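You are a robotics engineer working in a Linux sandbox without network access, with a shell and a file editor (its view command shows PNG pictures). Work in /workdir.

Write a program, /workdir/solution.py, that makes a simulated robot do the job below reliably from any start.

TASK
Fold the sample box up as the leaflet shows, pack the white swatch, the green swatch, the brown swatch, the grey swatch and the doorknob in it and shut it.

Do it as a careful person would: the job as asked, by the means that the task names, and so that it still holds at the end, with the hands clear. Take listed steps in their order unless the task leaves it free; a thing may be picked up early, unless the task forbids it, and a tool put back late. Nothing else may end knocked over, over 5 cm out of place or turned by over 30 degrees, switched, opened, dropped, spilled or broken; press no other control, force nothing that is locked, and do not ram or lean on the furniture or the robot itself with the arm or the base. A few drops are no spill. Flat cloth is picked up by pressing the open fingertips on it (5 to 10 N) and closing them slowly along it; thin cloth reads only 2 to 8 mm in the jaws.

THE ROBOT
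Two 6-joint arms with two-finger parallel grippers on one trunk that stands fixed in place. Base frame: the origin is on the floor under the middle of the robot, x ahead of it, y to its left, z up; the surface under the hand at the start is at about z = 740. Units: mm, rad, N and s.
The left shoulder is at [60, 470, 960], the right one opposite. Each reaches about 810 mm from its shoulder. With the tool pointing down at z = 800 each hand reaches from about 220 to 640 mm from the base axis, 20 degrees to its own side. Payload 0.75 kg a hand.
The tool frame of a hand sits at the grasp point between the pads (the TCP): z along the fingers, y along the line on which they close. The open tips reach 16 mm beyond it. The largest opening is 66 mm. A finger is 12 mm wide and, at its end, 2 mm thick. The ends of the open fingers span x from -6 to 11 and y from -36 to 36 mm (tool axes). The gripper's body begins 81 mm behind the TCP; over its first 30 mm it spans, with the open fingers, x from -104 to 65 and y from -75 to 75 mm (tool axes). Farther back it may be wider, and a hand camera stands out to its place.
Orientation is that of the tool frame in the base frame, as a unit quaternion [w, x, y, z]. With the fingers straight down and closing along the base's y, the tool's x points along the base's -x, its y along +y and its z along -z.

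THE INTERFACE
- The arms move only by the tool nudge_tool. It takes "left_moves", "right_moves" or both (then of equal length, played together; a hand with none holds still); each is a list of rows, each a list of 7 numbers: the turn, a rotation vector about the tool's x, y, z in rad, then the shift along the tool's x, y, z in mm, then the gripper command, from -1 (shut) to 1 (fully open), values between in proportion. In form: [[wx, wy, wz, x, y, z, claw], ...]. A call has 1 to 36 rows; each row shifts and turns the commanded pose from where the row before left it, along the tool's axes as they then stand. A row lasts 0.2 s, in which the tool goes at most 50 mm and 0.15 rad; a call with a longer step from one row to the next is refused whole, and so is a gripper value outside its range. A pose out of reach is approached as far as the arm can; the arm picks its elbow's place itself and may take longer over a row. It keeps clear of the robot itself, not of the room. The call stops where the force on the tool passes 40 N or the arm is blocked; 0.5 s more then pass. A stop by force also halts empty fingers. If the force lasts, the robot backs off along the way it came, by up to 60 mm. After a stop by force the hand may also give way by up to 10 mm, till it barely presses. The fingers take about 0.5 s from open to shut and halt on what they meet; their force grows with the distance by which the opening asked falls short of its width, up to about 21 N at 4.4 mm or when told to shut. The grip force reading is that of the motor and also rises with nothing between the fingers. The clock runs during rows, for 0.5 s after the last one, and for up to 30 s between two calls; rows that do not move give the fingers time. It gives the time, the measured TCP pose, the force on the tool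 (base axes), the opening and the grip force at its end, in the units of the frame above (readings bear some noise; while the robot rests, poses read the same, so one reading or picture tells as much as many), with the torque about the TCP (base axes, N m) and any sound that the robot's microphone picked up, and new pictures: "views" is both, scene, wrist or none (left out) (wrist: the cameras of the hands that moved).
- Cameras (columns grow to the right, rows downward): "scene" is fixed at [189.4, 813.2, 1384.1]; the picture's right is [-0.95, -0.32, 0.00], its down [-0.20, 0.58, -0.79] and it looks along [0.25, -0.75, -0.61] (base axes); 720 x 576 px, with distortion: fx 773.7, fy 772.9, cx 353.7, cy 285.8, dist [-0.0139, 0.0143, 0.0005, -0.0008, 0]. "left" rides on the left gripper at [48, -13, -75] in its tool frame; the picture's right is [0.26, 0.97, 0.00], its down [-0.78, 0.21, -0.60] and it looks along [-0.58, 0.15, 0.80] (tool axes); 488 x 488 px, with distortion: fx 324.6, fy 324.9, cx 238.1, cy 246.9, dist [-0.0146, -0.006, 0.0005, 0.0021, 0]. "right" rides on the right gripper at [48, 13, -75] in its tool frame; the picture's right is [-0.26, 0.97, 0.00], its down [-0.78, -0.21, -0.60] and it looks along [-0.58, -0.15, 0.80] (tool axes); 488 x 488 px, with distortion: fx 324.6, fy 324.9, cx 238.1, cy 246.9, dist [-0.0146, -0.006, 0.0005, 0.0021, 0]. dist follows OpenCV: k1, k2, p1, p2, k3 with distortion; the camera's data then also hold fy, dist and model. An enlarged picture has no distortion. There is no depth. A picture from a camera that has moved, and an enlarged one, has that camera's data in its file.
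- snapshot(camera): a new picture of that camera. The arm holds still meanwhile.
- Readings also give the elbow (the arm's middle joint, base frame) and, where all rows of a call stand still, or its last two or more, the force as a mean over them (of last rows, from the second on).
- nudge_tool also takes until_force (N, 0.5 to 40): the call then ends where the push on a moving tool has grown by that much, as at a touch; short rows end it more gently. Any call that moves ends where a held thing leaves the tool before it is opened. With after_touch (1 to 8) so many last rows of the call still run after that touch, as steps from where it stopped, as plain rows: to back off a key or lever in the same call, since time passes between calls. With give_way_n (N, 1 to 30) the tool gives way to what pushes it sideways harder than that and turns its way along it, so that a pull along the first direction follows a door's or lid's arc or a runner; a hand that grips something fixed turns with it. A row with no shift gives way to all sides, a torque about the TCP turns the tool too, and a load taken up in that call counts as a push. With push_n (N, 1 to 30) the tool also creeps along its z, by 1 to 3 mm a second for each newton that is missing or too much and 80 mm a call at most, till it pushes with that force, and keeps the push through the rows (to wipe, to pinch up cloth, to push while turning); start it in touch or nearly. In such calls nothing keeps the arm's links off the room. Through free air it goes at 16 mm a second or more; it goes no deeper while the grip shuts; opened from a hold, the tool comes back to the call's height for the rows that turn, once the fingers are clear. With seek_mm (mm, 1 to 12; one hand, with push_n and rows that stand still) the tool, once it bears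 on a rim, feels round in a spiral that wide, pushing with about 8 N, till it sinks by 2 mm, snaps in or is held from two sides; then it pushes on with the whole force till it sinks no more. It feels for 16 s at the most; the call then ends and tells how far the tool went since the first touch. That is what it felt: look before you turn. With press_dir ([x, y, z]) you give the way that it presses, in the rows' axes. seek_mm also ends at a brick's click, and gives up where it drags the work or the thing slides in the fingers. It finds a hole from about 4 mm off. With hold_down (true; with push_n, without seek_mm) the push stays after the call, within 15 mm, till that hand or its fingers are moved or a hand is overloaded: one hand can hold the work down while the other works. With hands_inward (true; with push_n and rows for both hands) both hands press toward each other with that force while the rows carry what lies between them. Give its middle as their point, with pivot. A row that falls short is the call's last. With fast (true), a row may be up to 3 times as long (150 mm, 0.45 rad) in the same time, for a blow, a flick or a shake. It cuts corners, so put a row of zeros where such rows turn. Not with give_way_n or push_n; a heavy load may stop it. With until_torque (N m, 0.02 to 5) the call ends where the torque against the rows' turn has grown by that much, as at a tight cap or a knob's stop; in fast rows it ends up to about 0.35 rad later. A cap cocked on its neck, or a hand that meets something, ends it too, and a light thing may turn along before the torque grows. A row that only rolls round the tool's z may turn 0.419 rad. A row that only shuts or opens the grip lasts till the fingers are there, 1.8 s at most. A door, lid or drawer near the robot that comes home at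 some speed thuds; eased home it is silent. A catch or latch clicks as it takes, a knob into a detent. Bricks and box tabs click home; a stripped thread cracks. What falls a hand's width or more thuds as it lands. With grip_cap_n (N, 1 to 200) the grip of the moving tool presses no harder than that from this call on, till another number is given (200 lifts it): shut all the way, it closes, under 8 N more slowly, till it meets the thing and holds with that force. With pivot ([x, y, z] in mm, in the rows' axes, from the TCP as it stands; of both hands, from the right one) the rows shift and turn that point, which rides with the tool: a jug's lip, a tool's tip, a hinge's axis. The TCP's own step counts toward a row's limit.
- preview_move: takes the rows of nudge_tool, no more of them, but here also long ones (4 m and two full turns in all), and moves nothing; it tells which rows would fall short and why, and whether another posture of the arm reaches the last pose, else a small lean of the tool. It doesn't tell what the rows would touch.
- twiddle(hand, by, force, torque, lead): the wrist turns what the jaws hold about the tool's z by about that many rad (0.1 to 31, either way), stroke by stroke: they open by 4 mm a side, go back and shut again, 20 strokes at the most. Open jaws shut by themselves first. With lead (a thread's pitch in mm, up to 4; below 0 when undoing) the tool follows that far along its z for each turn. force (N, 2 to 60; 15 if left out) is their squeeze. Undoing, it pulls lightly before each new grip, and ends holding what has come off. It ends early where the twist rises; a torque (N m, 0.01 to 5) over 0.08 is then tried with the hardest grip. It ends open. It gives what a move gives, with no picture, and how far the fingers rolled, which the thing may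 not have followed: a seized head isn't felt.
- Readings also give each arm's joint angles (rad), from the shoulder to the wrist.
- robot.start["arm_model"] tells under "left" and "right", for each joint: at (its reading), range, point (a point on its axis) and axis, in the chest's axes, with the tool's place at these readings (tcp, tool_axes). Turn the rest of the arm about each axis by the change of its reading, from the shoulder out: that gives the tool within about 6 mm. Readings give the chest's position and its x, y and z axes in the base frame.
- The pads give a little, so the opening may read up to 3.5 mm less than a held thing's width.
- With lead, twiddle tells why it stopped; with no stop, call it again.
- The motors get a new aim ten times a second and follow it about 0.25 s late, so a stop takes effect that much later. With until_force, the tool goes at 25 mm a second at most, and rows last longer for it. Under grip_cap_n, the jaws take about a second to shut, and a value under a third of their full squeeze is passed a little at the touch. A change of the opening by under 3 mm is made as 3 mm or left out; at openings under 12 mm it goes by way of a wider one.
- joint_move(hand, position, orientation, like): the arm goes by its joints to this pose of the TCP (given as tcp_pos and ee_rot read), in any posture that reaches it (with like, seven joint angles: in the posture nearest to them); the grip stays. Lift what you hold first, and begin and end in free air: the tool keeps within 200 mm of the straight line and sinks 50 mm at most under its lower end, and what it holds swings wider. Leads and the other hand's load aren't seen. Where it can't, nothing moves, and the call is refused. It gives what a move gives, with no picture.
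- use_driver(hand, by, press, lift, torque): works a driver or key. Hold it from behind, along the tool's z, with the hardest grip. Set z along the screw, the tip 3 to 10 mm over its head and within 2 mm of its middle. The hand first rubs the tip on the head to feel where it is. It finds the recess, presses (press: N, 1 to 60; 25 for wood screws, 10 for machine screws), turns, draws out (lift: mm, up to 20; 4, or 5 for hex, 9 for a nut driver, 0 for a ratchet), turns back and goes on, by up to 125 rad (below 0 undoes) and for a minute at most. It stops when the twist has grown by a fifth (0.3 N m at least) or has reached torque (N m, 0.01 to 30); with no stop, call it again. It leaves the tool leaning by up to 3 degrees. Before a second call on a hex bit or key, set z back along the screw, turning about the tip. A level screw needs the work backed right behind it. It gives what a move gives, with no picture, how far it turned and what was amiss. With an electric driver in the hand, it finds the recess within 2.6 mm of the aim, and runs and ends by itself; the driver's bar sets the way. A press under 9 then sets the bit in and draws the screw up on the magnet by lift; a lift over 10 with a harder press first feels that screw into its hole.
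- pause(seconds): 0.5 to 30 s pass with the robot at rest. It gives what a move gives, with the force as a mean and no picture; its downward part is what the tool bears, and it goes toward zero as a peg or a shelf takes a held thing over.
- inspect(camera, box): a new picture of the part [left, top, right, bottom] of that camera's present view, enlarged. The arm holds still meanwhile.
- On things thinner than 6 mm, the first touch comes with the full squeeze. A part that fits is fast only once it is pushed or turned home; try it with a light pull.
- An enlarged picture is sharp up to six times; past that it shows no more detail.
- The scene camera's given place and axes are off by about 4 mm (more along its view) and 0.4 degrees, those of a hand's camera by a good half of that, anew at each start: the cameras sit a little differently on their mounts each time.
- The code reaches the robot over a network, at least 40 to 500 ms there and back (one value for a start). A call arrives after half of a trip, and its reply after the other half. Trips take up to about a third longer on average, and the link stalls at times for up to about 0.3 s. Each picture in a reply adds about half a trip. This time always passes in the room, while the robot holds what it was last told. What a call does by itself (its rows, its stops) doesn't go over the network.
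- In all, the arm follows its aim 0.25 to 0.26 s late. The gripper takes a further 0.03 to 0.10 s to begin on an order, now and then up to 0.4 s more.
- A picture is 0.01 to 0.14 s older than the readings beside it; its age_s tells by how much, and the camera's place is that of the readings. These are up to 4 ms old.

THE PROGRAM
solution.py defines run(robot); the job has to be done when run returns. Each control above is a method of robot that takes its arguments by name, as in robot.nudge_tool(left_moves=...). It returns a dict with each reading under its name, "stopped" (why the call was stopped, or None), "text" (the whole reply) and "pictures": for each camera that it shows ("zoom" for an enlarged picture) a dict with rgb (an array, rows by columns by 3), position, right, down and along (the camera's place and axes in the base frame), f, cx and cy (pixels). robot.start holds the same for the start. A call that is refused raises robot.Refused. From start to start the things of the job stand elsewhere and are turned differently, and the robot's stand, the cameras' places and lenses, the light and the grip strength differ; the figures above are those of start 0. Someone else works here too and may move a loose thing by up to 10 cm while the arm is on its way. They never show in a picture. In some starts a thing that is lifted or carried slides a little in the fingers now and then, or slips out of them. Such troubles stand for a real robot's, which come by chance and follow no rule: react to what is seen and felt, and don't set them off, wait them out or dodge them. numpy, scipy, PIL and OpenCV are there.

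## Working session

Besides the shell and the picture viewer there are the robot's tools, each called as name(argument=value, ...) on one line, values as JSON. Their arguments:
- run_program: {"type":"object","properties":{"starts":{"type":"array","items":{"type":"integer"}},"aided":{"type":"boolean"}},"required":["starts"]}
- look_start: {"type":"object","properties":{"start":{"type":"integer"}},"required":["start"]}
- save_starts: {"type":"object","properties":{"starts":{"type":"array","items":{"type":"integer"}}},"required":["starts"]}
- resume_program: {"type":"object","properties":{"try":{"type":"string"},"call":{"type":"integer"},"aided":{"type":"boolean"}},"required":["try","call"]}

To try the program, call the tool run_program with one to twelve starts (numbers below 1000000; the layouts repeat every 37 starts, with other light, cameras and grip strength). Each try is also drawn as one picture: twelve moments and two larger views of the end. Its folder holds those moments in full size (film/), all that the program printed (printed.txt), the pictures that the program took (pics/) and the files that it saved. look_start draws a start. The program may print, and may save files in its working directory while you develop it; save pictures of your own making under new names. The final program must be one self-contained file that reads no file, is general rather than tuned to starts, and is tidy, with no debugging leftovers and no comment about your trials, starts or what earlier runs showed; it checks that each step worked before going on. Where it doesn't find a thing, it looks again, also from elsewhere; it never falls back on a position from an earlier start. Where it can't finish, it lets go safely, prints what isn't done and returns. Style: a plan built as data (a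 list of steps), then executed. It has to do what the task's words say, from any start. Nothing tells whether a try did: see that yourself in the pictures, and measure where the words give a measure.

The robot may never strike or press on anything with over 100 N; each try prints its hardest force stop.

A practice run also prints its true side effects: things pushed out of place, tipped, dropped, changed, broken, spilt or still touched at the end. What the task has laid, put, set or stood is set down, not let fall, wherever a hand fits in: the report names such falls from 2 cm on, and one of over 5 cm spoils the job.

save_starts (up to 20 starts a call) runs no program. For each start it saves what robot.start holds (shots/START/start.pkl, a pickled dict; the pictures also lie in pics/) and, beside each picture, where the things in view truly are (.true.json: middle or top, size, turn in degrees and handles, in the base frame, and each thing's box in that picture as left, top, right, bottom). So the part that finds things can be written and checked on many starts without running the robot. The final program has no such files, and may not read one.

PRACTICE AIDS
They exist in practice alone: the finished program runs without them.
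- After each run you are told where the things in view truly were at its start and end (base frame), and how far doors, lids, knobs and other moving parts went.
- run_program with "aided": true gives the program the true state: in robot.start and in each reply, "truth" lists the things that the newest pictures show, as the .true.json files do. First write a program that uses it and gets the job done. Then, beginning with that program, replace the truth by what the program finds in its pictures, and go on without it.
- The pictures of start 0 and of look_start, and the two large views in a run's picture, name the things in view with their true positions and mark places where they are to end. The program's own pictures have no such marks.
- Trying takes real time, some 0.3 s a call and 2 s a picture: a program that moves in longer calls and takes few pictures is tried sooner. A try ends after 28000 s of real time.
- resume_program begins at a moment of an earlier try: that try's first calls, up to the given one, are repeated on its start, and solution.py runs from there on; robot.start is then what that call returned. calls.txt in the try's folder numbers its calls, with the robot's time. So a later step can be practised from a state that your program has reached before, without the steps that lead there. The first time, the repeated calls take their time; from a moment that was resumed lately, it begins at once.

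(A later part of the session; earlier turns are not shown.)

```bash
cd /workdir && cat src/e_rig.py
```

```text
# ---------------------------------------------------------------------------- moving about

FINGER_BALLS = np.array([(0, 2, 11, 5), (0, 6, -3, 8), (-1, 11, -20, 13), (-3, 15, -42, 19), (-4, 14, -62, 20)])
HAND_BALLS = np.array([(0, -55, -87, 22), (0, -20, -87, 22), (0, 20, -87, 22), (0, 55, -87, 22),
                       (0, 0, -120, 36), (0, 0, -160, 36), (0, 0, -200, 42), (30, 0, -100, 15),
                       (-60, 0, -115, 28), (-95, 0, -117, 28)])
PLATFORM_EDGE, PLATFORM_TOP, EASEL_FOOT, EASEL_HALF_WIDTH = 180, 833, 615, 345
PLATFORM = np.array([(x, y, PLATFORM_TOP) for x, y in ((-200, -620), (184, -620), (184, 620), (-200, 620))])
SIGHT_LEAN = 17.5 * DEG
BOX_VIEWS = [('left', (0, 60), 0), ('right', (0, -120), 0), ('left', (0, 0), 60), ('right', (0, -60), -60),
             ('left', (-60, 120), -60), ('right', (-60, -200), 60)]
DETOURS = [(0, np.inf), (30, np.inf), (70, np.inf), (30, 480), (70, 480), (130, np.inf), (130, 480)]
HOME = {hand: pose(aim(DOWN, [-1, 0, 0]), [290, 0.8 * SHOULDER[hand][1], 980]) for hand in HANDS}


def hand_balls(tool, width, camera_side=0):
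    """Rows of (x, y, z, radius): balls that fill a hand."""
    finger = FINGER_BALLS + [0, width / 2, 0, 0]
    balls = np.vstack([finger, finger * [1, -1, 1, 1], HAND_BALLS, [54, camera_side, -85, 16]])
    return np.c_[place(tool, balls[:, :3]), balls[:, 3]]


def body(arm, tool, q, width):
    """Balls that fill a hand and its arm."""
    shoulder, elbow, wrist = chain(arm.hand, q)[1][1:4]
    parts = np.array([0.2, 0.4, 0.6, 0.8, 1])[:, None]
    return np.vstack([hand_balls(tool, width, arm.mount[1, 3]),
                      np.c_[wrist + (elbow - wrist) * parts, [48, 48, 35, 35, 45]],
                      np.c_[elbow + (shoulder - elbow) * parts, [45] * 5]])


def gap(balls, others):
    if not len(others):
        return np.inf
    return (cdist(balls[:, :3], others[:, :3]) - balls[:, 3:] - others[:, 3]).min()


def room(balls, easel=EASEL_FOOT):
    """The least gap between some balls and the robot's platform, the table and the leaflet's easel."""
    x, y, z, radius = balls.T
    platform = np.hypot(np.maximum(x - PLATFORM_EDGE, 0), np.maximum(z - PLATFORM_TOP, 0)) - radius
    leaflet = np.maximum(easel + 0.3 * (z - TABLE) - x, np.abs(y) - EASEL_HALF_WIDTH) - radius
    return min(platform.min(), leaflet.min(), (z - TABLE - radius + 8)[radius > 20].min())


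def standing_card(box, skip=()):
    points = box.points(skip)
    points = points[points[:, 2] > TABLE + 10]
    return np.c_[points, np.full(len(points), CARD / 2)]


def as_way(item):
    return item if isinstance(item, Way) else Way(item)


Choice = namedtuple('Choice', 'cost hand option balls')


class Rig:
    """Moves the arms about the room and keeps the belief up to date."""

    def __init__(self, robot):
        self.robot, self.reply = robot, robot.start
        self.belief = Belief(robot.start)
        self.arms = self.belief.arms
        self.engaged, self.carrier, self.carried_from = set(), None, None
        self.guesses, self.clicks = [], 0

    @property
    def box(self):
        return self.belief.box()

    def take(self, reply):
        self.reply = reply
        self.clicks += sum(line.count('click') for line in reply['text'].splitlines() if line.startswith('heard'))
        for hand, arm in self.arms.items():
            arm.q = read_joints(reply, hand)

    def width(self, hand):
        return self.reply[f'{hand}_width']

    def body(self, hand):
        arm = self.arms[hand]
        return body(arm, arm.tool(), arm.q, self.width(hand))

    def wait(self, seconds):
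        self.take(self.robot.pause(seconds=seconds))

    def send(self, hand, rows, **options):
        self.take(self.robot.nudge_tool(**{f'{hand}_moves': rows}, **options))

    def move(self, hand, *ways, step=30, hold=1, free=False, grip=200):
        """Takes a hand through waypoints. `free` says that it touches nothing at the end."""
        arm, idle = self.arms[hand], self.arms[OTHER[hand]]
        plan = arm.schedule([as_way(way) for way in ways], step)
        plan, done, before = plan + plan[-1:] * hold, 0, arm.q
        arm.set_off()
        while done < len(plan):
            rows, owners, idle_at = [], [], idle.q
            while done < len(plan) and len(rows) <= 31:
                rows += arm.rows_to(*plan[done])
                owners += [done] * (len(rows) - len(owners))
                done += 1
            self.send(hand, rows, grip_cap_n=grip)
            reason = self.reply['stopped']
            if reason:
                row = re.search(r'row (\d+)', reason)
                done = owners[min(int(row.group(1)), len(owners)) - 1] if row else owners[-1]
                sag, friction = droop(hand, arm.q)
                play = np.abs(arm.play + friction)
                arm.stopped(np.clip(plan[max(done - 1, 0)][0], arm.q + sag - play, arm.q + sag + play))
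                arm.target, arm.force = arm.q, np.zeros(3)
                idle.stopped(idle_at + droop(idle.hand, idle_at)[0])
                self.send(idle.hand, idle.rows_to(idle.target, idle.width, idle.force))
                if 'left the tool' not in reason:
                    raise Trouble(f'the {hand} hand met something hard')
                if self.carrier == hand:
                    raise Trouble(f'something slipped out of the {hand} hand')
        if norm(arm.goal()[:3, 3] - arm.tool()[:3, 3]) > 20:
            raise Trouble(f'the {hand} hand did not get where it was sent')
        arm.learn(before, free)

    def press(self, hand, force):
        """Leans on what the hand touches, from where it is."""
        self.arms[hand].target = self.arms[hand].q
        self.move(hand, Way(force=DOWN * force, rows=3))

    def land(self, hand, tool, force):
        self.move(hand, raised(tool, 14), free=True)
        self.move(hand, raised(tool, -1), step=4)
        self.press(hand, min(force, 10))
        if force > 10:
            self.press(hand, force)

    def leave(self, hand, height):
        """Takes the load off the hand where it is, and lifts it."""
        arm = self.arms[hand]
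        arm.target, tool = arm.q, arm.tool()
        self.engaged.discard(hand)
        self.move(hand, Way(tool, rows=2), Way(raised(tool, 8), step=5), raised(tool, height))

    def rate(self, hand, path, width, clear_of, card, easel):
        """What a path costs in joint range and room, and the balls that it sweeps; None if it won't do."""
        arm, ways = self.arms[hand], [as_way(way) for way in path]
        joints = [arm.joints(way.tool) for way in ways]
        if any(q is None for q in joints):
            return None
        joints = np.array(joints)
        margin = min((joints - JOINT_MIN).min(), (JOINT_MAX - joints).min(),
                     joints[:, 4].min() - 0.15, (joints[:, 2].min() - 0.35) / 2) / DEG
        if margin < 1 or np.abs(np.diff(joints, axis=0)).max(initial=0) > 2:
            return None
        balls = np.vstack([body(arm, way.tool, q, width if way.width is None else way.width)
                           for way, q in zip(ways, joints)])
        gaps = np.array([room(balls, easel), gap(balls, clear_of), gap(balls, card)])
        if (gaps < [-10, 5, -6]).any():
            return None
        return 0.6 * max(15 - margin, 0) + np.maximum([20, 40, 10] - gaps, 0) @ [1, 0.5, 2], balls

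    def choose(self, hands, options, path, width=OPEN, clear_of=(), card=(), easel=EASEL_FOOT):
        """The hand and the option, of a dict of options and their costs, whose path is the easiest."""
        clear_of = np.vstack([np.reshape(clear_of, (-1, 4)), *map(self.body, self.engaged - set(hands))])
        best = None
        for option, cost in sorted(options.items(), key=lambda entry: entry[1]):
            if best and cost >= best.cost:
                break
            ways = path(*option)
            for hand in hands:
                rating = self.rate(hand, ways, width, clear_of, card, easel)
                if rating and (not best or cost + rating[0] < best.cost):
                    best = Choice(cost + rating[0], hand, option, rating[1])
        if not best:
            raise Trouble('there is no way to reach the place')
        return best

    def route(self, hand, goal, rise, farthest):
        """Frames that lead to the goal by the joints, that far above its higher end and drawn in to an x."""
        arm, ends = self.arms[hand], []
        top = max(arm.goal()[2, 3], goal[2, 3]) + rise
        for end in (arm.goal(), goal):
            high = moved(end, [min(farthest - end[0, 3], 0), 0, top - end[2, 3]])
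            ends.append(high if rise and arm.reaches(high) else end)
        first, last = (arm.joints(end) for end in ends)
        if first is None or last is None:
            raise Trouble(f'the {hand} arm cannot reach that far')
        frames, floor = [], min(end[2, 3] for end in ends)
        for part in np.linspace(0, 1, int(np.abs(last - first).max() / 0.2) + 3):
            frame = arm.tool(first + (last - first) * part)
            lifted = raised(frame, max(floor - frame[2, 3], 0))
            frames.append(lifted if arm.reaches(lifted) else frame)
        return frames[1:] if not rise else frames + [goal]

    def travel(self, hand, goal, width=None):
        """Takes a hand to a frame through free air, and the other one out of its way."""
        arm, other, card = self.arms[hand], OTHER[hand], standing_card(self.box)
        span = max(arm.width, width or 0)

        def swept(frames):
            balls = [body(arm, frame, arm.joints(frame), span) for frame in frames]
            if self.carrier == hand:
                balls += [[*place(frame, [0, y, 8]), 16] for frame in frames for y in (-25, 0, 25)]
                balls += [[*place(frame, [x, 0, 8]), 16] for frame in frames for x in (-30, 30)]
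            return np.vstack(balls)

        def gaps(frames):
            balls = swept(frames)
            return np.array([room(balls), gap(balls, card), gap(balls, self.body(other))])

        routes = [self.route(hand, goal, *detour) for detour in DETOURS]
        self.make_room(hand, swept(routes[0]))
        wanted = np.minimum([15, 15, 30], gaps([arm.goal(), goal]) - 3)
        lack = [max((wanted - gaps(frames)).max(), 0) for frames in routes]
        if min(lack) > 15:
            raise Trouble(f'the {hand} arm has no free way')
        self.move(hand, *[Way(frame, width) for frame in routes[np.argmin(lack)]], step=40, free=True)

    def park(self, hand):
        if norm(self.arms[hand].goal()[:3, 3] - HOME[hand][:3, 3]) > 30:
            self.travel(hand, HOME[hand])

    def make_room(self, hand, balls):
        other = OTHER[hand]
        if other not in self.engaged and not np.array_equal(self.arms[other].goal(), HOME[other]):
            if gap(balls, self.body(other)) < 45:
                self.park(other)

    def shot(self, name, reply=None):
        """A picture of a camera, new unless a reply is given, with the robot itself blanked out."""
        reply = reply or self.robot.snapshot(camera=name)
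        shot = Shot(name, reply['pictures'][name], self.arms[name].q if name in HANDS else None)
        to_camera, robot = inverse(self.belief.camera(shot)), np.zeros(shot.redness.shape, 'u1')
        for hand, arm in self.arms.items():
            if hand == name:
                for side in (-1, 1):
                    corners = (FINGER + [0, self.width(hand) / 2, 0]) * [1, side, 1]
                    pixels = shot.pixels(place(to_camera @ arm.tool(), corners))
                    cv2.fillConvexPoly(robot, cv2.convexHull(pixels.astype('i4')), 1)
                continue
            for *centre, radius in self.body(hand):
                seen = place(to_camera, centre)
                if seen[2] > radius + 20:
                    size = int((radius + 6) * shot.focal[0] / seen[2])
                    cv2.circle(robot, shot.pixels(seen).astype(int).tolist(), size, 1, -1)
        slab = clip_near(place(to_camera, PLATFORM))
        if len(slab):
            cv2.fillConvexPoly(robot, shot.pixels(slab).astype('i4'), 1)
        margin = 11 if name == 'scene' or self.belief.gauged else 35
        shot.redness[cv2.dilate(robot, np.ones((margin, margin))) > 0] = np.nan
        return shot

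    def view(self, hand, target, distance, roll=None, tilt=10):
        """Takes a picture in whose open part the target lies, from about that roll and tilt."""
        arm = self.arms[hand]
        heading = np.arctan2(*(target - SHOULDER[hand])[1::-1])

        def path(lean, turn, length):
            line = rot_z(heading) @ rot_y(np.pi - lean * DEG)
            axes = line @ rot_z(turn * DEG) @ rot_y(SIGHT_LEAN)
            return [pose(axes, target - line[:, 2] * length - axes @ arm.mount[:3, 3])]

        roll = np.clip(arm.q[5] / DEG, -60, 60) if roll is None else roll
        options = {(tilt + lean, roll + turn, distance + more): abs(lean) / 8 + abs(turn) / 15 + abs(more) / 20
                   for lean in (-15, 0, 10, 20, 35) for turn in (-90, -45, 0, 45, 90) for more in (-40, 0, 60)}
        choice = self.choose([hand], options, path, card=standing_card(self.box))
        self.travel(hand, path(*choice.option)[0], OPEN)
        return self.shot(hand)

    def foresee(self, folds, spread=5, otherwise=()):
        """Notes the fold angles that a move should leave, and those that it may leave if it fails."""
        self.guesses = otherwise or [{name: self.box.folds[name] for name in folds}]
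        for name, angle in folds.items():
            self.belief.expect(name, angle, spread)

    def look(self, hand):
        """Refines the box's place and folds from where the hand is; tells whether the picture fits."""
        self.belief.loosen(3, 1)
        return self.belief.see(self.shot(hand), self.guesses)

    def find_box(self):
        """Looks for the box afresh, with the scene camera and from above."""
        belief, fitting = self.belief, 0
        for hand in HANDS:
            self.park(hand)
        belief.loosen(50, 12, 5)
        belief.see(self.shot('scene'), self.guesses, (130, 30))
        for hand, (u, v), roll in BOX_VIEWS:
            shot = self.view(hand, place(self.box.frame, [u, v, 30]), 320, roll)
            lost = belief.spread(belief.SPOT.start) > 20
            fitting += bool(belief.see(shot, self.guesses, (130, 30) if lost else (30, 8)))
            if fitting == 2:
                return
        raise Trouble('the box is not to be seen as it should be')

    def check(self, hand):
        """Looks at the box from where the hand is, and from farther off if that shows too little."""
        if self.look(hand):
            return
        for roll in (0, 60, -60):
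            shot = self.view(hand, place(self.box.frame, [0, 0, 30]), 280, roll)
            self.belief.loosen(8, 2, 3)
            if self.belief.see(shot, self.guesses, (30, 8)):
                return
        raise Trouble('the box is not where it was')

    def approach(self, hand, hover, width):
        """Takes a hand to hover(), a frame that depends on the box, and looks at the box from there."""
        before = self.box.spot
        self.travel(hand, hover(), width)
        if self.look(hand) is False:
            self.check(hand)
        if norm(self.box.spot[:2] - before[:2]) > 25:
            raise Trouble('the box has moved')
        if norm(hover()[:3, 3] - self.arms[hand].goal()[:3, 3]) > 6:
            self.travel(hand, hover(), width)

    def let_go(self):
        """Sets down what is carried, and takes both hands off whatever they touch."""
        if self.carrier and self.width(self.carrier) > 20:
            self.travel(self.carrier, raised(self.carried_from, 40))
            self.move(self.carrier, self.carried_from, step=8)
        self.carrier = None
        for hand in sorted(HANDS, key=lambda hand: self.arms[hand].width == 0):
            arm = self.arms[hand]
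            if gap(self.body(hand), standing_card(self.box)) > 40 and arm.tool()[2, 3] > TABLE + 90:
                continue
            arm.target, tool = arm.q, arm.tool()
            width = self.width(hand)
            with suppress(Trouble):
                self.move(hand, Way(tool, min(width + 20, OPEN) if width > 1 else 0, rows=3))
                self.move(hand, backed(tool, 60), step=15)
            with suppress(Trouble):
                self.move(hand, raised(arm.goal(), 60))
        self.engaged.clear()
```

```bash
cd /workdir && sed -n 1,300p src/f_fold.py
```

```text
# ---------------------------------------------------------------------------- holding and sliding

FACINGS = (1, -1)
WAYSIDE = np.array([372.0, 5, 0])


def tips(axes, point, across=0, along=0):
    """The tool's frame when its tips, this far across and along from their middle, are at a point."""
    return pose(axes, point - axes @ [TIP_CENTRE + along, across, TIP])


def astride(crease, stance, roll, point, outward=0):
    """The tool's frame with its jaws across a crease, rolled about it by an angle.

    The stance is (place along the crease, lean along it, facing). `point` is y + iz in the crease's
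    frame: where the tips are, taken `outward` from their middle.
    """
    along, lean, facing = stance
    axes = rot_x(roll * DEG) @ rot_y(lean * DEG) @ np.diag([facing, -facing, -1])
    return crease @ tips(axes, [along, point.real, point.imag], -facing * outward, 5 * facing * np.sign(lean))


def stances(places, leans, lean_cost):
    return {(along, lean, facing): 0.3 * rank + lean_cost * abs(lean)
            for rank, along in enumerate(places) for lean in leans for facing in FACINGS}


def seated(job, hand, crease, stance, depth):
    """With the inner tip on the card: the crease's frame as if that tip were at `depth`, and its true depth."""
    planned = astride(crease, stance, 0, -depth + 1j, -OPEN / 2)
    tip = place(inverse(planned) @ crease, [stance[0], -depth, 1])
    along, y, z = place(inverse(crease) @ job.arms[hand].tool(), tip)
    return crease @ pose(at=[along - stance[0], y + depth, z - 1]), -y


def pinch(job, hand, tool):
    """Goes to a frame astride a flap and shuts the jaws on it."""
    job.move(hand, tool, step=15, free=True)
    job.move(hand, Way(width=0, rows=3), hold=2)
    if not 0.8 < job.width(hand) < 9:
        raise Trouble('the fingers have missed the card')


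def hold_down(job, hand, spots, clear_of, force):
    """Keeps the box in place with shut fingertips, at one of some spots of its flat parts."""
    def path(rank, tilt, swing, roll):
        point = place(job.box.frame, [*spots[rank], CARD])
        heading = np.arctan2(*(point - SHOULDER[hand])[1::-1])
        axes = rot_z(heading + swing * DEG) @ rot_y(np.pi - tilt * DEG) @ rot_z(roll * DEG)
        tool = raised(tips(axes, point), np.abs(axes[2, :2]) @ [5, 2])
        return [raised(tool, 70), tool]

    options = {(rank, tilt, swing, roll): 0.3 * rank + 0.08 * tilt + 0.005 * abs(roll)
               for rank in range(len(spots)) for tilt in (10, 20, 30, 40) for swing in (-40, -20, 0, 20, 40)
               for roll in (0, 90, -90, 150, -150)}
    option = job.choose([hand], options, path, 0, clear_of, standing_card(job.box)).option
    job.approach(hand, lambda: path(*option)[0], 0)
    job.land(hand, path(*option)[1], force)
    job.engaged.add(hand)


def slide(job, station):
    """Takes the box by a raised side wall and slides it to a spot, or first to where both hands reach it."""
    goals = [station] + [WAYSIDE] * int(norm(job.box.spot[:2] - WAYSIDE[:2]) > 15)

    def astride_wall(wall, stance):
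        angle = job.box.folds[wall]
        return astride(job.box.crease(wall), stance, angle - 90, 24 * turned(angle))

    def path(rank, wall, *stance):
        box = job.box
        grasp = inverse(box.frame) @ astride_wall(wall, stance)
        frames = [on_table(box.spot + (goals[rank] - box.spot) * part) @ grasp for part in np.linspace(0, 1, 5)]
        return [raised(frames[0], 60), *frames, raised(frames[-1], 60)]

    options = {}
    for wall in SIDES:
        card = standing_card(job.box, (wall,))
        for stance, cost in stances((0, 20, -20, 40, -40, 60, -60, 72, -72), range(-30, 31, 10), 0.15).items():
            if job.box.folds[wall] > 55 and gap(hand_balls(astride_wall(wall, stance), 30), card) > 3:
                options.update({(rank, wall, *stance): 30 * rank + cost for rank in range(len(goals))})
    _, hand, option, balls = job.choose(HANDS, options, path, 40)
    job.make_room(hand, balls)
    job.approach(hand, lambda: path(*option)[0], 43)
    _, grasp, *frames, above = path(*option)
    pinch(job, hand, grasp)
    job.belief.loosen(8, 3)
    job.move(hand, *[raised(frame, 1) for frame in frames], step=8)
    job.belief.mean[Belief.SPOT] = goals[option[0]]
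    job.move(hand, Way(width=33, rows=3), above)
    job.check(hand)


def bring_box(job, station):
    """Sees to it that the box lies at a station (x, y, yaw in degrees)."""
    goal = np.array(station) * [1, 1, DEG]
    for _ in range(4):
        off = job.box.spot - goal
        if norm(off[:2]) < 10 and abs(off[2]) < 4 * DEG:
            return
        slide(job, goal)
    raise Trouble('the box does not follow the hand')


# ---------------------------------------------------------------------------- creasing flaps

SIDES = ('near side', 'far side')
Flap = namedtuple('Flap', 'length places last_stroke goal')
FLAPS = {
    'near side': Flap(51, (0, 20, -20, 40, -40, 60, -60, 72, -72), 137, 74),
    'far side': Flap(51, (0, -20, 20, -40, 40, -60, 60), 137, 74),
    'top': Flap(50.1, (-15, 0, 15), 122, 54),
    'near wing': Flap(42.5, (-235, -250, -220), 164, 92),
    'far wing': Flap(42.5, (250, 235, 265), 164, 92),
    'tuck': Flap(42.7, (0, 15, -15), 122, 59),
}
TOP_WIDTH = 6.8
STEEPEST_ROLL = 45


def bend_of(box, name):
    """A flap's angle; the top of the front wall and the inner wall count as one flap."""
    return box.folds[name] + (box.folds['inner'] if name == 'top' else 0)


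def creased(job, name, goal=None):
    return bend_of(job.box, name) >= (goal or FLAPS[name].goal)


def section(name, angle):
    """The root and the edge of a flap's outer face, as y + iz in its crease's frame."""
    root = TOP_WIDTH * turned(angle / 2) if name == 'top' else 0
    return root + turned(angle) * (np.array([0, FLAPS[name].length]) - 0.5j * CARD)


def opening(name, angle, depth, roll):
    """The opening at which the outer finger meets a flap, with the inner tip `depth` inside its crease."""
    root, edge = (section(name, angle) + depth - 0.5j * CARD) * turned(-roll)
    at_tip = np.interp(0, [root.imag, edge.imag], [root.real, edge.real]) if root.imag < 0 < edge.imag else -np.inf
    return max(edge.real - edge.imag * np.tan(5 * DEG), at_tip)


def first_roll(angle):
    return np.interp(angle, [1, 4, 12, 40], [-2.6, -2.2, 0, 3])


def stroke_depth(name, angle):
    """How far inside the crease the inner tip can stand, with the outer one clear of the flap's edge."""
    margin = 4 if name == 'top' else 6.5 if angle < 20 else 4
    deepest = 11 if angle < 5 else FLAPS[name].length * (0.8 if FLAPS[name].last_stroke < 160 else 0.88)
    return min(OPEN - section(name, angle)[1].real - margin, deepest)


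def stroke_rolls(name, depth, start, end):
    """(angle, roll) pairs at which the outer finger carries the flap's edge along without sliding."""
    def edge(angle):
        return section(name, angle)[1] + depth - 0.5j * CARD

    first = first_roll(start)
    height = max((edge(start) * turned(-first)).imag, 0)
    for angle in np.linspace(start, end, max(2, int((end - start) / 6) + 1)):
        roll = (np.angle(edge(angle)) - np.arcsin(min(1, height / abs(edge(angle))))) / DEG
        least = np.interp(angle - start, [0, 35], [first, STEEPEST_ROLL]) if start > 45 else first
        yield angle, np.clip(roll, least, STEEPEST_ROLL)


def expect_bend(job, name, angle, spread):
    inner = bend_of(job.box, name) - job.box.folds[name]
    job.foresee({name: angle - inner}, spread, [{name: other} for other in (0, 15, 32, 50, 68)])


def stroke(job, hand, name, stance):
    """Bends a flap further: the inner fingertip pins the card while the hand rolls round it."""
    start, crease = bend_of(job.box, name), job.box.crease(name)
    if start < 26:
        end, grip, squeeze, dwell = (41 if name == 'top' else 25 if start < 5 else start + 49), 7, 8, 3
    elif start < 50:
        end, grip, squeeze, dwell = 120, 12, 4, 1
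    else:
        end, grip, squeeze, dwell = FLAPS[name].last_stroke, 200, 0, 5
    depth = stroke_depth(name, start)
    springs_to = max(0.59 * end - (13 if name == 'top' else 0.5 if dwell > 3 else 5.5), start)

    def at(roll, width):
        return astride(crease, stance, roll, -depth + 1j, -width / 2)

    job.move(hand, raised(at(first_roll(start), OPEN), section(name, start)[1].imag + 14))
    job.land(hand, at(first_roll(start), OPEN), 22)
    crease, true_depth = seated(job, hand, crease, stance, depth)
    away = max(unit((crease[:3, 3] - SHOULDER[hand]) * [1, 1, 0]) @ crease[:3, 1], 0)
    ways = []
    for angle, roll in stroke_rolls(name, true_depth, start, end):
        width = opening(name, angle, true_depth, roll)
        if start < 50:
            force = DOWN * (24 + 5 * away - 4 * (end > 100)) - crease[:3, 1] * (3 + 5 * away)
        else:
            force = DOWN * np.interp(angle, [90, 150], [17, 22])
        ways.append(Way(at(roll, width), width - squeeze, force))
    job.move(hand, replace(ways[0], force=DOWN * 20, rows=2), step=3, hold=3, grip=grip)
    if name == 'top' and start < 26 and job.width(hand) < opening(name, start, 1, first_roll(start)):
        raise Trouble('the fingertip is too near the crease')
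    expect_bend(job, name, springs_to, 3 + 0.12 * (springs_to - start))
    job.move(hand, *ways[1:], step=7, hold=2, grip=grip)
    if start < 26 and job.width(hand) < ways[-1].width + 1:
        expect_bend(job, name, start, 4)
    job.wait(dwell)
    width = min(job.width(hand) + 25, OPEN)
    tip = inverse(crease) @ job.arms[hand].tool() @ inverse(ways[-1].tool) @ crease
    crease = crease @ pose(at=[0, place(tip, [stance[0], -depth, 1])[1] + depth, 0])
    job.move(hand, Way(at(roll, width), width, DOWN * 10), Way(at(3, OPEN), OPEN, DOWN * 10), step=8)
    job.leave(hand, section(name, springs_to)[1].imag + 14)
    aside = moved(job.arms[hand].goal(), crease[:3, :3] @ [0, -35, 10])
    if springs_to > 55 and job.arms[hand].reaches(aside):
        job.move(hand, aside)
    job.belief.loosen(2, 1)
    job.check(hand)


def crease_path(job, name, stance):
    """Where the hand waits above a flap, and the extremes of its strokes."""
    crease, angle, deepest = job.box.crease(name), bend_of(job.box, name), stroke_depth(name, FLAPS[name].goal - 15)
    frames = [astride(crease, stance, roll, 1.5j - depth, -width / 2) for roll, depth, width in
              ((-2.6, stroke_depth(name, angle), 66), (20, 9, 66), (45, 9, 50), (45, deepest, 45), (45, deepest, 10))]
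    return [raised(frames[0], section(name, angle)[1].imag + 50), *frames]


def choose_crease(job, name):
    options = stances(FLAPS[name].places, range(-30, 31, 6), 0.5)
    return job.choose(HANDS, options, lambda *stance: crease_path(job, name, stance))


def crease_flap(job, name, goal=None):
    """Creases a flap stroke by stroke, until it stays at its angle."""
    _, hand, stance, balls = choose_crease(job, name)
    job.make_room(hand, balls)
    job.approach(hand, lambda: crease_path(job, name, stance)[0], OPEN)
    for _ in range(8):
        if creased(job, name, goal):
            return
        hover = crease_path(job, name, stance)[0]
        if norm(hover[:2, 3] - job.arms[hand].goal()[:2, 3]) > 85 or job.arms[hand].goal()[2, 3] > TABLE + 130:
            job.travel(hand, hover, OPEN)
        stroke(job, hand, name, stance)
    raise Trouble(f'the {name} does not stay up')


def first_side(job):
    """Raises the side wall that is easier to reach where the blank lies, to have a handle on it."""
    costs = {}
    for name in SIDES:
        with suppress(Trouble):
            costs[name] = choose_crease(job, name).cost - 0.5 * job.box.folds[name]
    if not costs:
        raise Trouble('neither side wall can be reached')
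    crease_flap(job, min(costs, key=costs.get))


def prise_top(job, hand):
    """Breaks the crease below the top strip, from under the inner wall while the other hand pins the front wall.

    A squeeze on the inner wall's edge may break its own crease instead, so that only opens a gap.
    """
    def way(stance, tip, force=0j):
        crease = job.box.crease('top')
        return Way(astride(crease, stance, -50, tip, 25), 50, crease[:3, :3] @ [0, force.real, force.imag])

    def path(*stance):
        arc = [way(stance, turned(angle) * (28 - 2j), turned(angle) * 1j * force)
               for angle, force in ((15, 0), (30, 4), (45, 8), (60, 9), (72, 9), (84, 9))]
        return [way(stance, 72 + 50j), way(stance, 72), way(stance, 45, -3j), way(stance, 30, -2), *arc]

    crease_flap(job, 'top', 6)
    if creased(job, 'top', 26):
        return
    _, _, stance, balls = job.choose([hand], stances((-25, 25), (0,), 0), path)
    upright = standing_card(job.box.folded({'top': 92}), set(PANELS) - {'inner'})
    hold_down(job, OTHER[hand], [(u, 122) for u in (0, 15, -15, 30, -30)], np.vstack([balls, upright]), 28)
    job.approach(hand, lambda: path(*stance)[0].tool, 50)
    _, landing, *ways = path(*stance)
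    job.land(hand, landing.tool, 4)
    expect_bend(job, 'top', 37, 8)
    job.move(hand, *ways, step=5)
    job.wait(4)
    away = backed(ways[3].tool, 65)
    job.move(hand, *ways[-2:3:-1], Way(ways[3].tool), Way(away, step=20), Way(raised(away, 40), step=20), step=8)
    job.leave(OTHER[hand], 80)
    job.check(hand)
    if not creased(job, 'top', 26):
        raise Trouble('the inner wall has not come up')


def turn_ear(job, name, hand, end, spots):
    """Pinches an ear and swings it in past square, while the other hand holds the blank."""
    side, height = PANELS[name].parent, 15 if end < 140 else 31

    def frames(facing, lean, angles):
        for angle in angles:
            flap = job.box.folded({side: 89, name: angle}).flap(name)
```

```bash
cd /workdir && sed -n 300,530p src/f_fold.py
```

```text
            flap = job.box.folded({side: 89, name: angle}).flap(name)
            point = place(flap, [np.sign(flap[2, 0]) * (PANELS[side].crease + height), 42, 0])
            z = DOWN + unit((point - SHOULDER[hand]) * [1, 1, 0]) * np.tan(lean * DEG)
            yield tips(aim(z - flap[:3, 2] * (z @ flap[:3, 2]), flap[:3, 1] * facing), point)

    def path(facing, lean):
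        swing = list(frames(facing, lean, np.linspace(job.box.folds[name], end, 12)))
        return [raised(swing[0], 75 - height), *swing]

    options = {(facing, lean): 0.1 * lean for facing in FACINGS for lean in (0, 12, 24)}
    _, _, option, balls = job.choose([hand], options, path, 30)
    hold_down(job, OTHER[hand], spots, balls, 16)
    job.approach(hand, lambda: path(*option)[0], 43)
    _, grasp, *swing = path(*option)
    pinch(job, hand, grasp)
    rest = 0.58 * end
    job.foresee({name: rest})
    job.move(hand, *swing, step=10)
    job.wait(5)
    back = list(frames(*option, np.linspace(end, rest + 3, 5)))
    job.move(hand, *back[1:], Way(width=23, rows=3), Way(raised(back[-1], 85 - height), step=25), step=12)
    job.check(hand)
    job.leave(OTHER[hand], 80)
    if job.box.folds[name] < rest - 20:
        raise Trouble(f'the {name} has not stayed in')


# ---------------------------------------------------------------------------- the double front wall

WALL_HEIGHT, FORK_PLACE = 51.2, 40
LOCKED = {'front': 89.5, 'top': 90, 'inner': 90, 'near side': 89.5, 'far side': 89.5,
          'near front ear': 90, 'far front ear': 90}
SPRUNG = [{'front': front, 'top': top, 'inner': inner, 'near side': 78, 'far side': 78,
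           'near front ear': 78, 'far front ear': 78}
          for front in (35, 52) for top, inner in ((40, 0), (60, 0), (60, 30), (60, 55))]


class Brace:
    """A hand that stands astride a side wall and holds it upright, so that its ear lies low."""
    DEPTH = 35

    def __init__(self, job, hand, name, places, clear_of):
        def path(roll, *stance):
            return [astride(job.box.crease(name), stance, roll, 1.5j - self.DEPTH, -width / 2)
                    for width in (OPEN, opening(name, 90, self.DEPTH, roll))]

        options = {(roll, *stance): cost + 0.1 * roll for roll in (6, 15, 25)
                   for stance, cost in stances(places, range(-30, 31, 10), 0.1).items()}
        option = job.choose([hand], options, path, 60, clear_of, standing_card(job.box, (name,))).option
        job.approach(hand, lambda: raised(path(*option)[0], 70), OPEN)
        job.land(hand, path(*option)[0], 20)
        job.engaged.add(hand)
        self.job, self.hand, self.name, self.roll, self.stance = job, hand, name, option[0], option[1:]
        self.crease, self.depth = seated(job, hand, job.box.crease(name), self.stance, self.DEPTH)

    def way(self, width, force):
        return Way(astride(self.crease, self.stance, self.roll, 1j - self.DEPTH, -width / 2), width, force)

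    def hold(self, angle, press=20, push=0):
        """Holds the wall at an angle, pressing the floor down and pushing it towards the front."""
        way = self.way(opening(self.name, angle, self.depth, self.roll), self.job.box.frame[:3, :3] @ [0, push, -press])
        self.job.move(self.hand, replace(way, width=way.width + 1.5, rows=2), step=3)
        self.job.belief.expect(self.name, angle - 3, 3)

    def place(self):
        return place(self.job.arms[self.hand].tool(), [TIP_CENTRE, 0, TIP])[:2]

    def release(self):
        self.job.move(self.hand, self.way(OPEN, DOWN * 12), step=5)
        self.job.leave(self.hand, 80)


def at_front(job, facing, outer_tip, roll, width, force=0j):
    """A waypoint astride the front wall; the tip and the force are y + iz in its crease's frame."""
    crease = job.box.crease('front')
    return Way(astride(crease, (FORK_PLACE, 0, facing), roll, outer_tip, width / 2), width,
               crease[:3, :3] @ [0, force.real, force.imag])


def under_front(job, facing, angle, force):
    """The outer tip of the open jaws holds the front wall at an angle."""
    return at_front(job, facing, turned(angle) * (43 - 0.5j * CARD), np.interp(angle, [50, 80], [-53, -58]), OPEN, force)


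def over_front(job, facing, angle, reach, height, force):
    """The outer tip holds the front wall upright; the inner one has the inner wall rolled to an angle."""
    top = WALL_HEIGHT + TOP_WIDTH * turned(min(88, angle - 8))
    outer_tip = CARD / 2 + 1j * height
    span = outer_tip - 1j * (top + turned(angle) * (reach - 0.5j * CARD))
    return at_front(job, facing, outer_tip, min(np.angle(span) / DEG, 0), abs(span), force)


def entry_path(job, facing):
    """The outer finger slips under the front wall and raises it."""
    entry = turned(job.box.folds['front']) * (43 - 17j)
    entry = entry.real + 1j * max(entry.imag, 6)
    return ([at_front(job, facing, entry + offset, -52, OPEN) for offset in (35 + 65j, 35 + 27j, 0)]
            + [under_front(job, facing, 62, -4 + 2j), under_front(job, facing, 80, -8 + 2j)])


def fork_path(job, facing):
    """With the front wall upright, the inner finger lays its top level."""
    return [over_front(job, facing, 60, 28, 41, -10 + 0j), over_front(job, facing, 70, 30, 38, -8 - 12j)]


def roll_path(job, facing):
    """The jaws close and stand up, and so roll the inner wall down over the ears."""
    keys = ((95, 32, 34, -1 - 6j), (115, 33, 30, -1 - 8j), (130, 34, 26, -1 - 9j), (145, 35, 22, -9j))
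    return [over_front(job, facing, *key) for key in keys] + [at_front(job, facing, 1.5 + 16j, 0, 28, -3j)]


def lift_path(job, facing):
    """The front wall is drawn up by the inner wall."""
    box, frames = job.box, []
    for part in np.linspace(0, 1, 8):
        front, top = box.folds['front'], box.folds['top']
        flap = box.folded({'front': front + (72 - front) * part, 'top': top - 5 * part}).flap('inner')
        frames.append(tips(aim(-flap[:3, 1], flap[:3, 0] * facing), place(flap, [-30, 26, 0])))
    return [backed(frames[0], 45), *frames]


def lift_front(job, hand, facing):
    job.approach(hand, lambda: lift_path(job, facing)[0], 43)
    _, *frames = lift_path(job, facing)
    pinch(job, hand, frames[0])
    job.foresee({'front': 35, 'top': job.box.folds['top'] - 3}, 4)
    job.move(hand, *frames[1:], step=10)
    job.wait(5)
    away = backed(frames[-4], 45)
    job.move(hand, *frames[-2:-5:-1], Way(width=43, rows=3), Way(away, step=25), raised(away, 30), step=12)
    job.check(hand)
    if job.box.folds['front'] < 22:
        raise Trouble('the front wall has not come up')


def stand_front(job, hand, facing, brace):
    """Pushes the front wall against the side wall's end, harder and harder, as the box gives way."""
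    job.approach(hand, lambda: entry_path(job, facing)[0].tool, OPEN)
    _, lower, *ways = entry_path(job, facing)
    job.engaged.add(hand)
    job.foresee({'front': 86, 'top': 73, 'inner': 3, 'near front ear': 100, 'far front ear': 90}, 4, SPRUNG)
    job.move(hand, replace(lower, step=15), ways[0], step=7)
    held_at, lag = brace.place(), np.inf
    job.move(hand, *ways[1:], step=7)
    for force in (10, 13, 16, 19, 22):
        job.move(hand, replace(under_front(job, facing, 90.5, 2j - force), rows=2), step=5)
        job.wait(2)
        job.belief.mean[Belief.SPOT][:2] += brace.place() - held_at
        held_at = brace.place()
        lag = (job.arms[hand].tool() - under_front(job, facing, 90.5, 0j).tool)[:3, 3] @ job.box.frame[:3, 1]
        if lag < 3:
            break
    if lag > 6:
        raise Trouble('the front wall does not come upright')
    job.wait(3)


def follow(job, hand, ways):
    """Rolls the inner wall along a path, and checks that the jaws could close on the way."""
    job.move(hand, *ways, step=7)
    if job.width(hand) > ways[-1].width + 7:
        raise Trouble('the inner wall does not roll over')


def squeeze_tabs(job, hand, facing):
    """Draws the inner wall's foot along the floor, easing its load, until the tabs are over their slots."""
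    job.move(hand, at_front(job, facing, 1.5 + 5j, 0, 29, -2 - 6j), step=4, hold=3)
    tip = place(inverse(job.box.crease('front')) @ job.arms[hand].tool(), [0, 0, TIP])
    outer_tip = 1.5 + 1j * tip[2]
    for width, force in ((22, 0j), (20, 10j), (16, 10 + 12j), (12, 20 + 12j), (10, 22 + 16j),
                         (10, 25 + 18j), (10, 27 + 12j), (10, 27 + 20j)):
        job.move(hand, replace(at_front(job, facing, outer_tip, 0, width, force), width=0), step=4, hold=3)
        job.wait(3)
        if job.width(hand) < 5:
            raise Trouble('the inner wall has slipped from the fingers')
        if job.width(hand) < 12:
            job.move(hand, replace(at_front(job, facing, outer_tip - 2j, 0, 10, -14j), width=0), step=4, hold=3)
            return
    raise Trouble('the tabs have not reached their slots')


def roll_front(job, hand):
    """Raises the front wall and rolls the inner wall over both ears until its tabs click home."""
    helper, options, flat = OTHER[hand], {(facing,): 0 for facing in FACINGS}, job.box.folds['front'] < 22

    def whole_path(facing):
        return entry_path(job, facing)[2:] + fork_path(job, facing) + roll_path(job, facing)

    lift = job.choose([hand], options, lambda facing: lift_path(job, facing), 30) if flat else None
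    _, _, (facing,), balls = job.choose([hand], options, whole_path)
    early = np.vstack([hand_balls(way.tool, way.width) for way in entry_path(job, facing) + fork_path(job, facing)])
    brace = Brace(job, helper, 'far side', (20, 35, 0), np.vstack([early, lift.balls]) if flat else early)
    brace.hold(89)
    if flat:
        lift_front(job, hand, *lift.option)
    brace.hold(90, 27, 5)
    stand_front(job, hand, facing, brace)
    follow(job, hand, fork_path(job, facing))
    brace.hold(92, 27, 3)
    job.wait(3)
    brace.release()
    job.belief.loosen(7, 2, 3)
    brace = Brace(job, helper, 'near side', (-20, -35, 0), balls)
    if job.box.folds['front'] < 70:
        raise Trouble('the front wall has fallen back')
    brace.hold(92)
    follow(job, hand, roll_path(job, facing))
    job.foresee({**LOCKED, 'top': 97, 'inner': 50}, 2, SPRUNG)
    brace.release()
    hold_down(job, helper, [(FORK_PLACE + u, v) for u, v in ((0, 20), (0, 0), (0, -20), (-20, -20))], (), 32)
    squeeze_tabs(job, hand, facing)
    job.foresee(LOCKED, 1, SPRUNG)
    job.move(hand, Way(width=40, rows=3))
    job.leave(hand, 80)
    job.belief.loosen(4, 2)
    job.check(hand)
    if job.box.folds['front'] < 80:
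        raise Trouble('the front wall has sprung open')

    def on_top():
        return at_front(job, facing, -3.4 + 54j, 0, 0).tool

    job.move(hand, Way(raised(on_top(), 25), 0, rows=3))
    job.land(hand, on_top(), 30)
    job.wait(3)
    job.leave(hand, 70)
    job.leave(helper, 80)
    job.check(hand)
    if job.box.folds['front'] < 80:
        raise Trouble('the front wall has sprung open')
```

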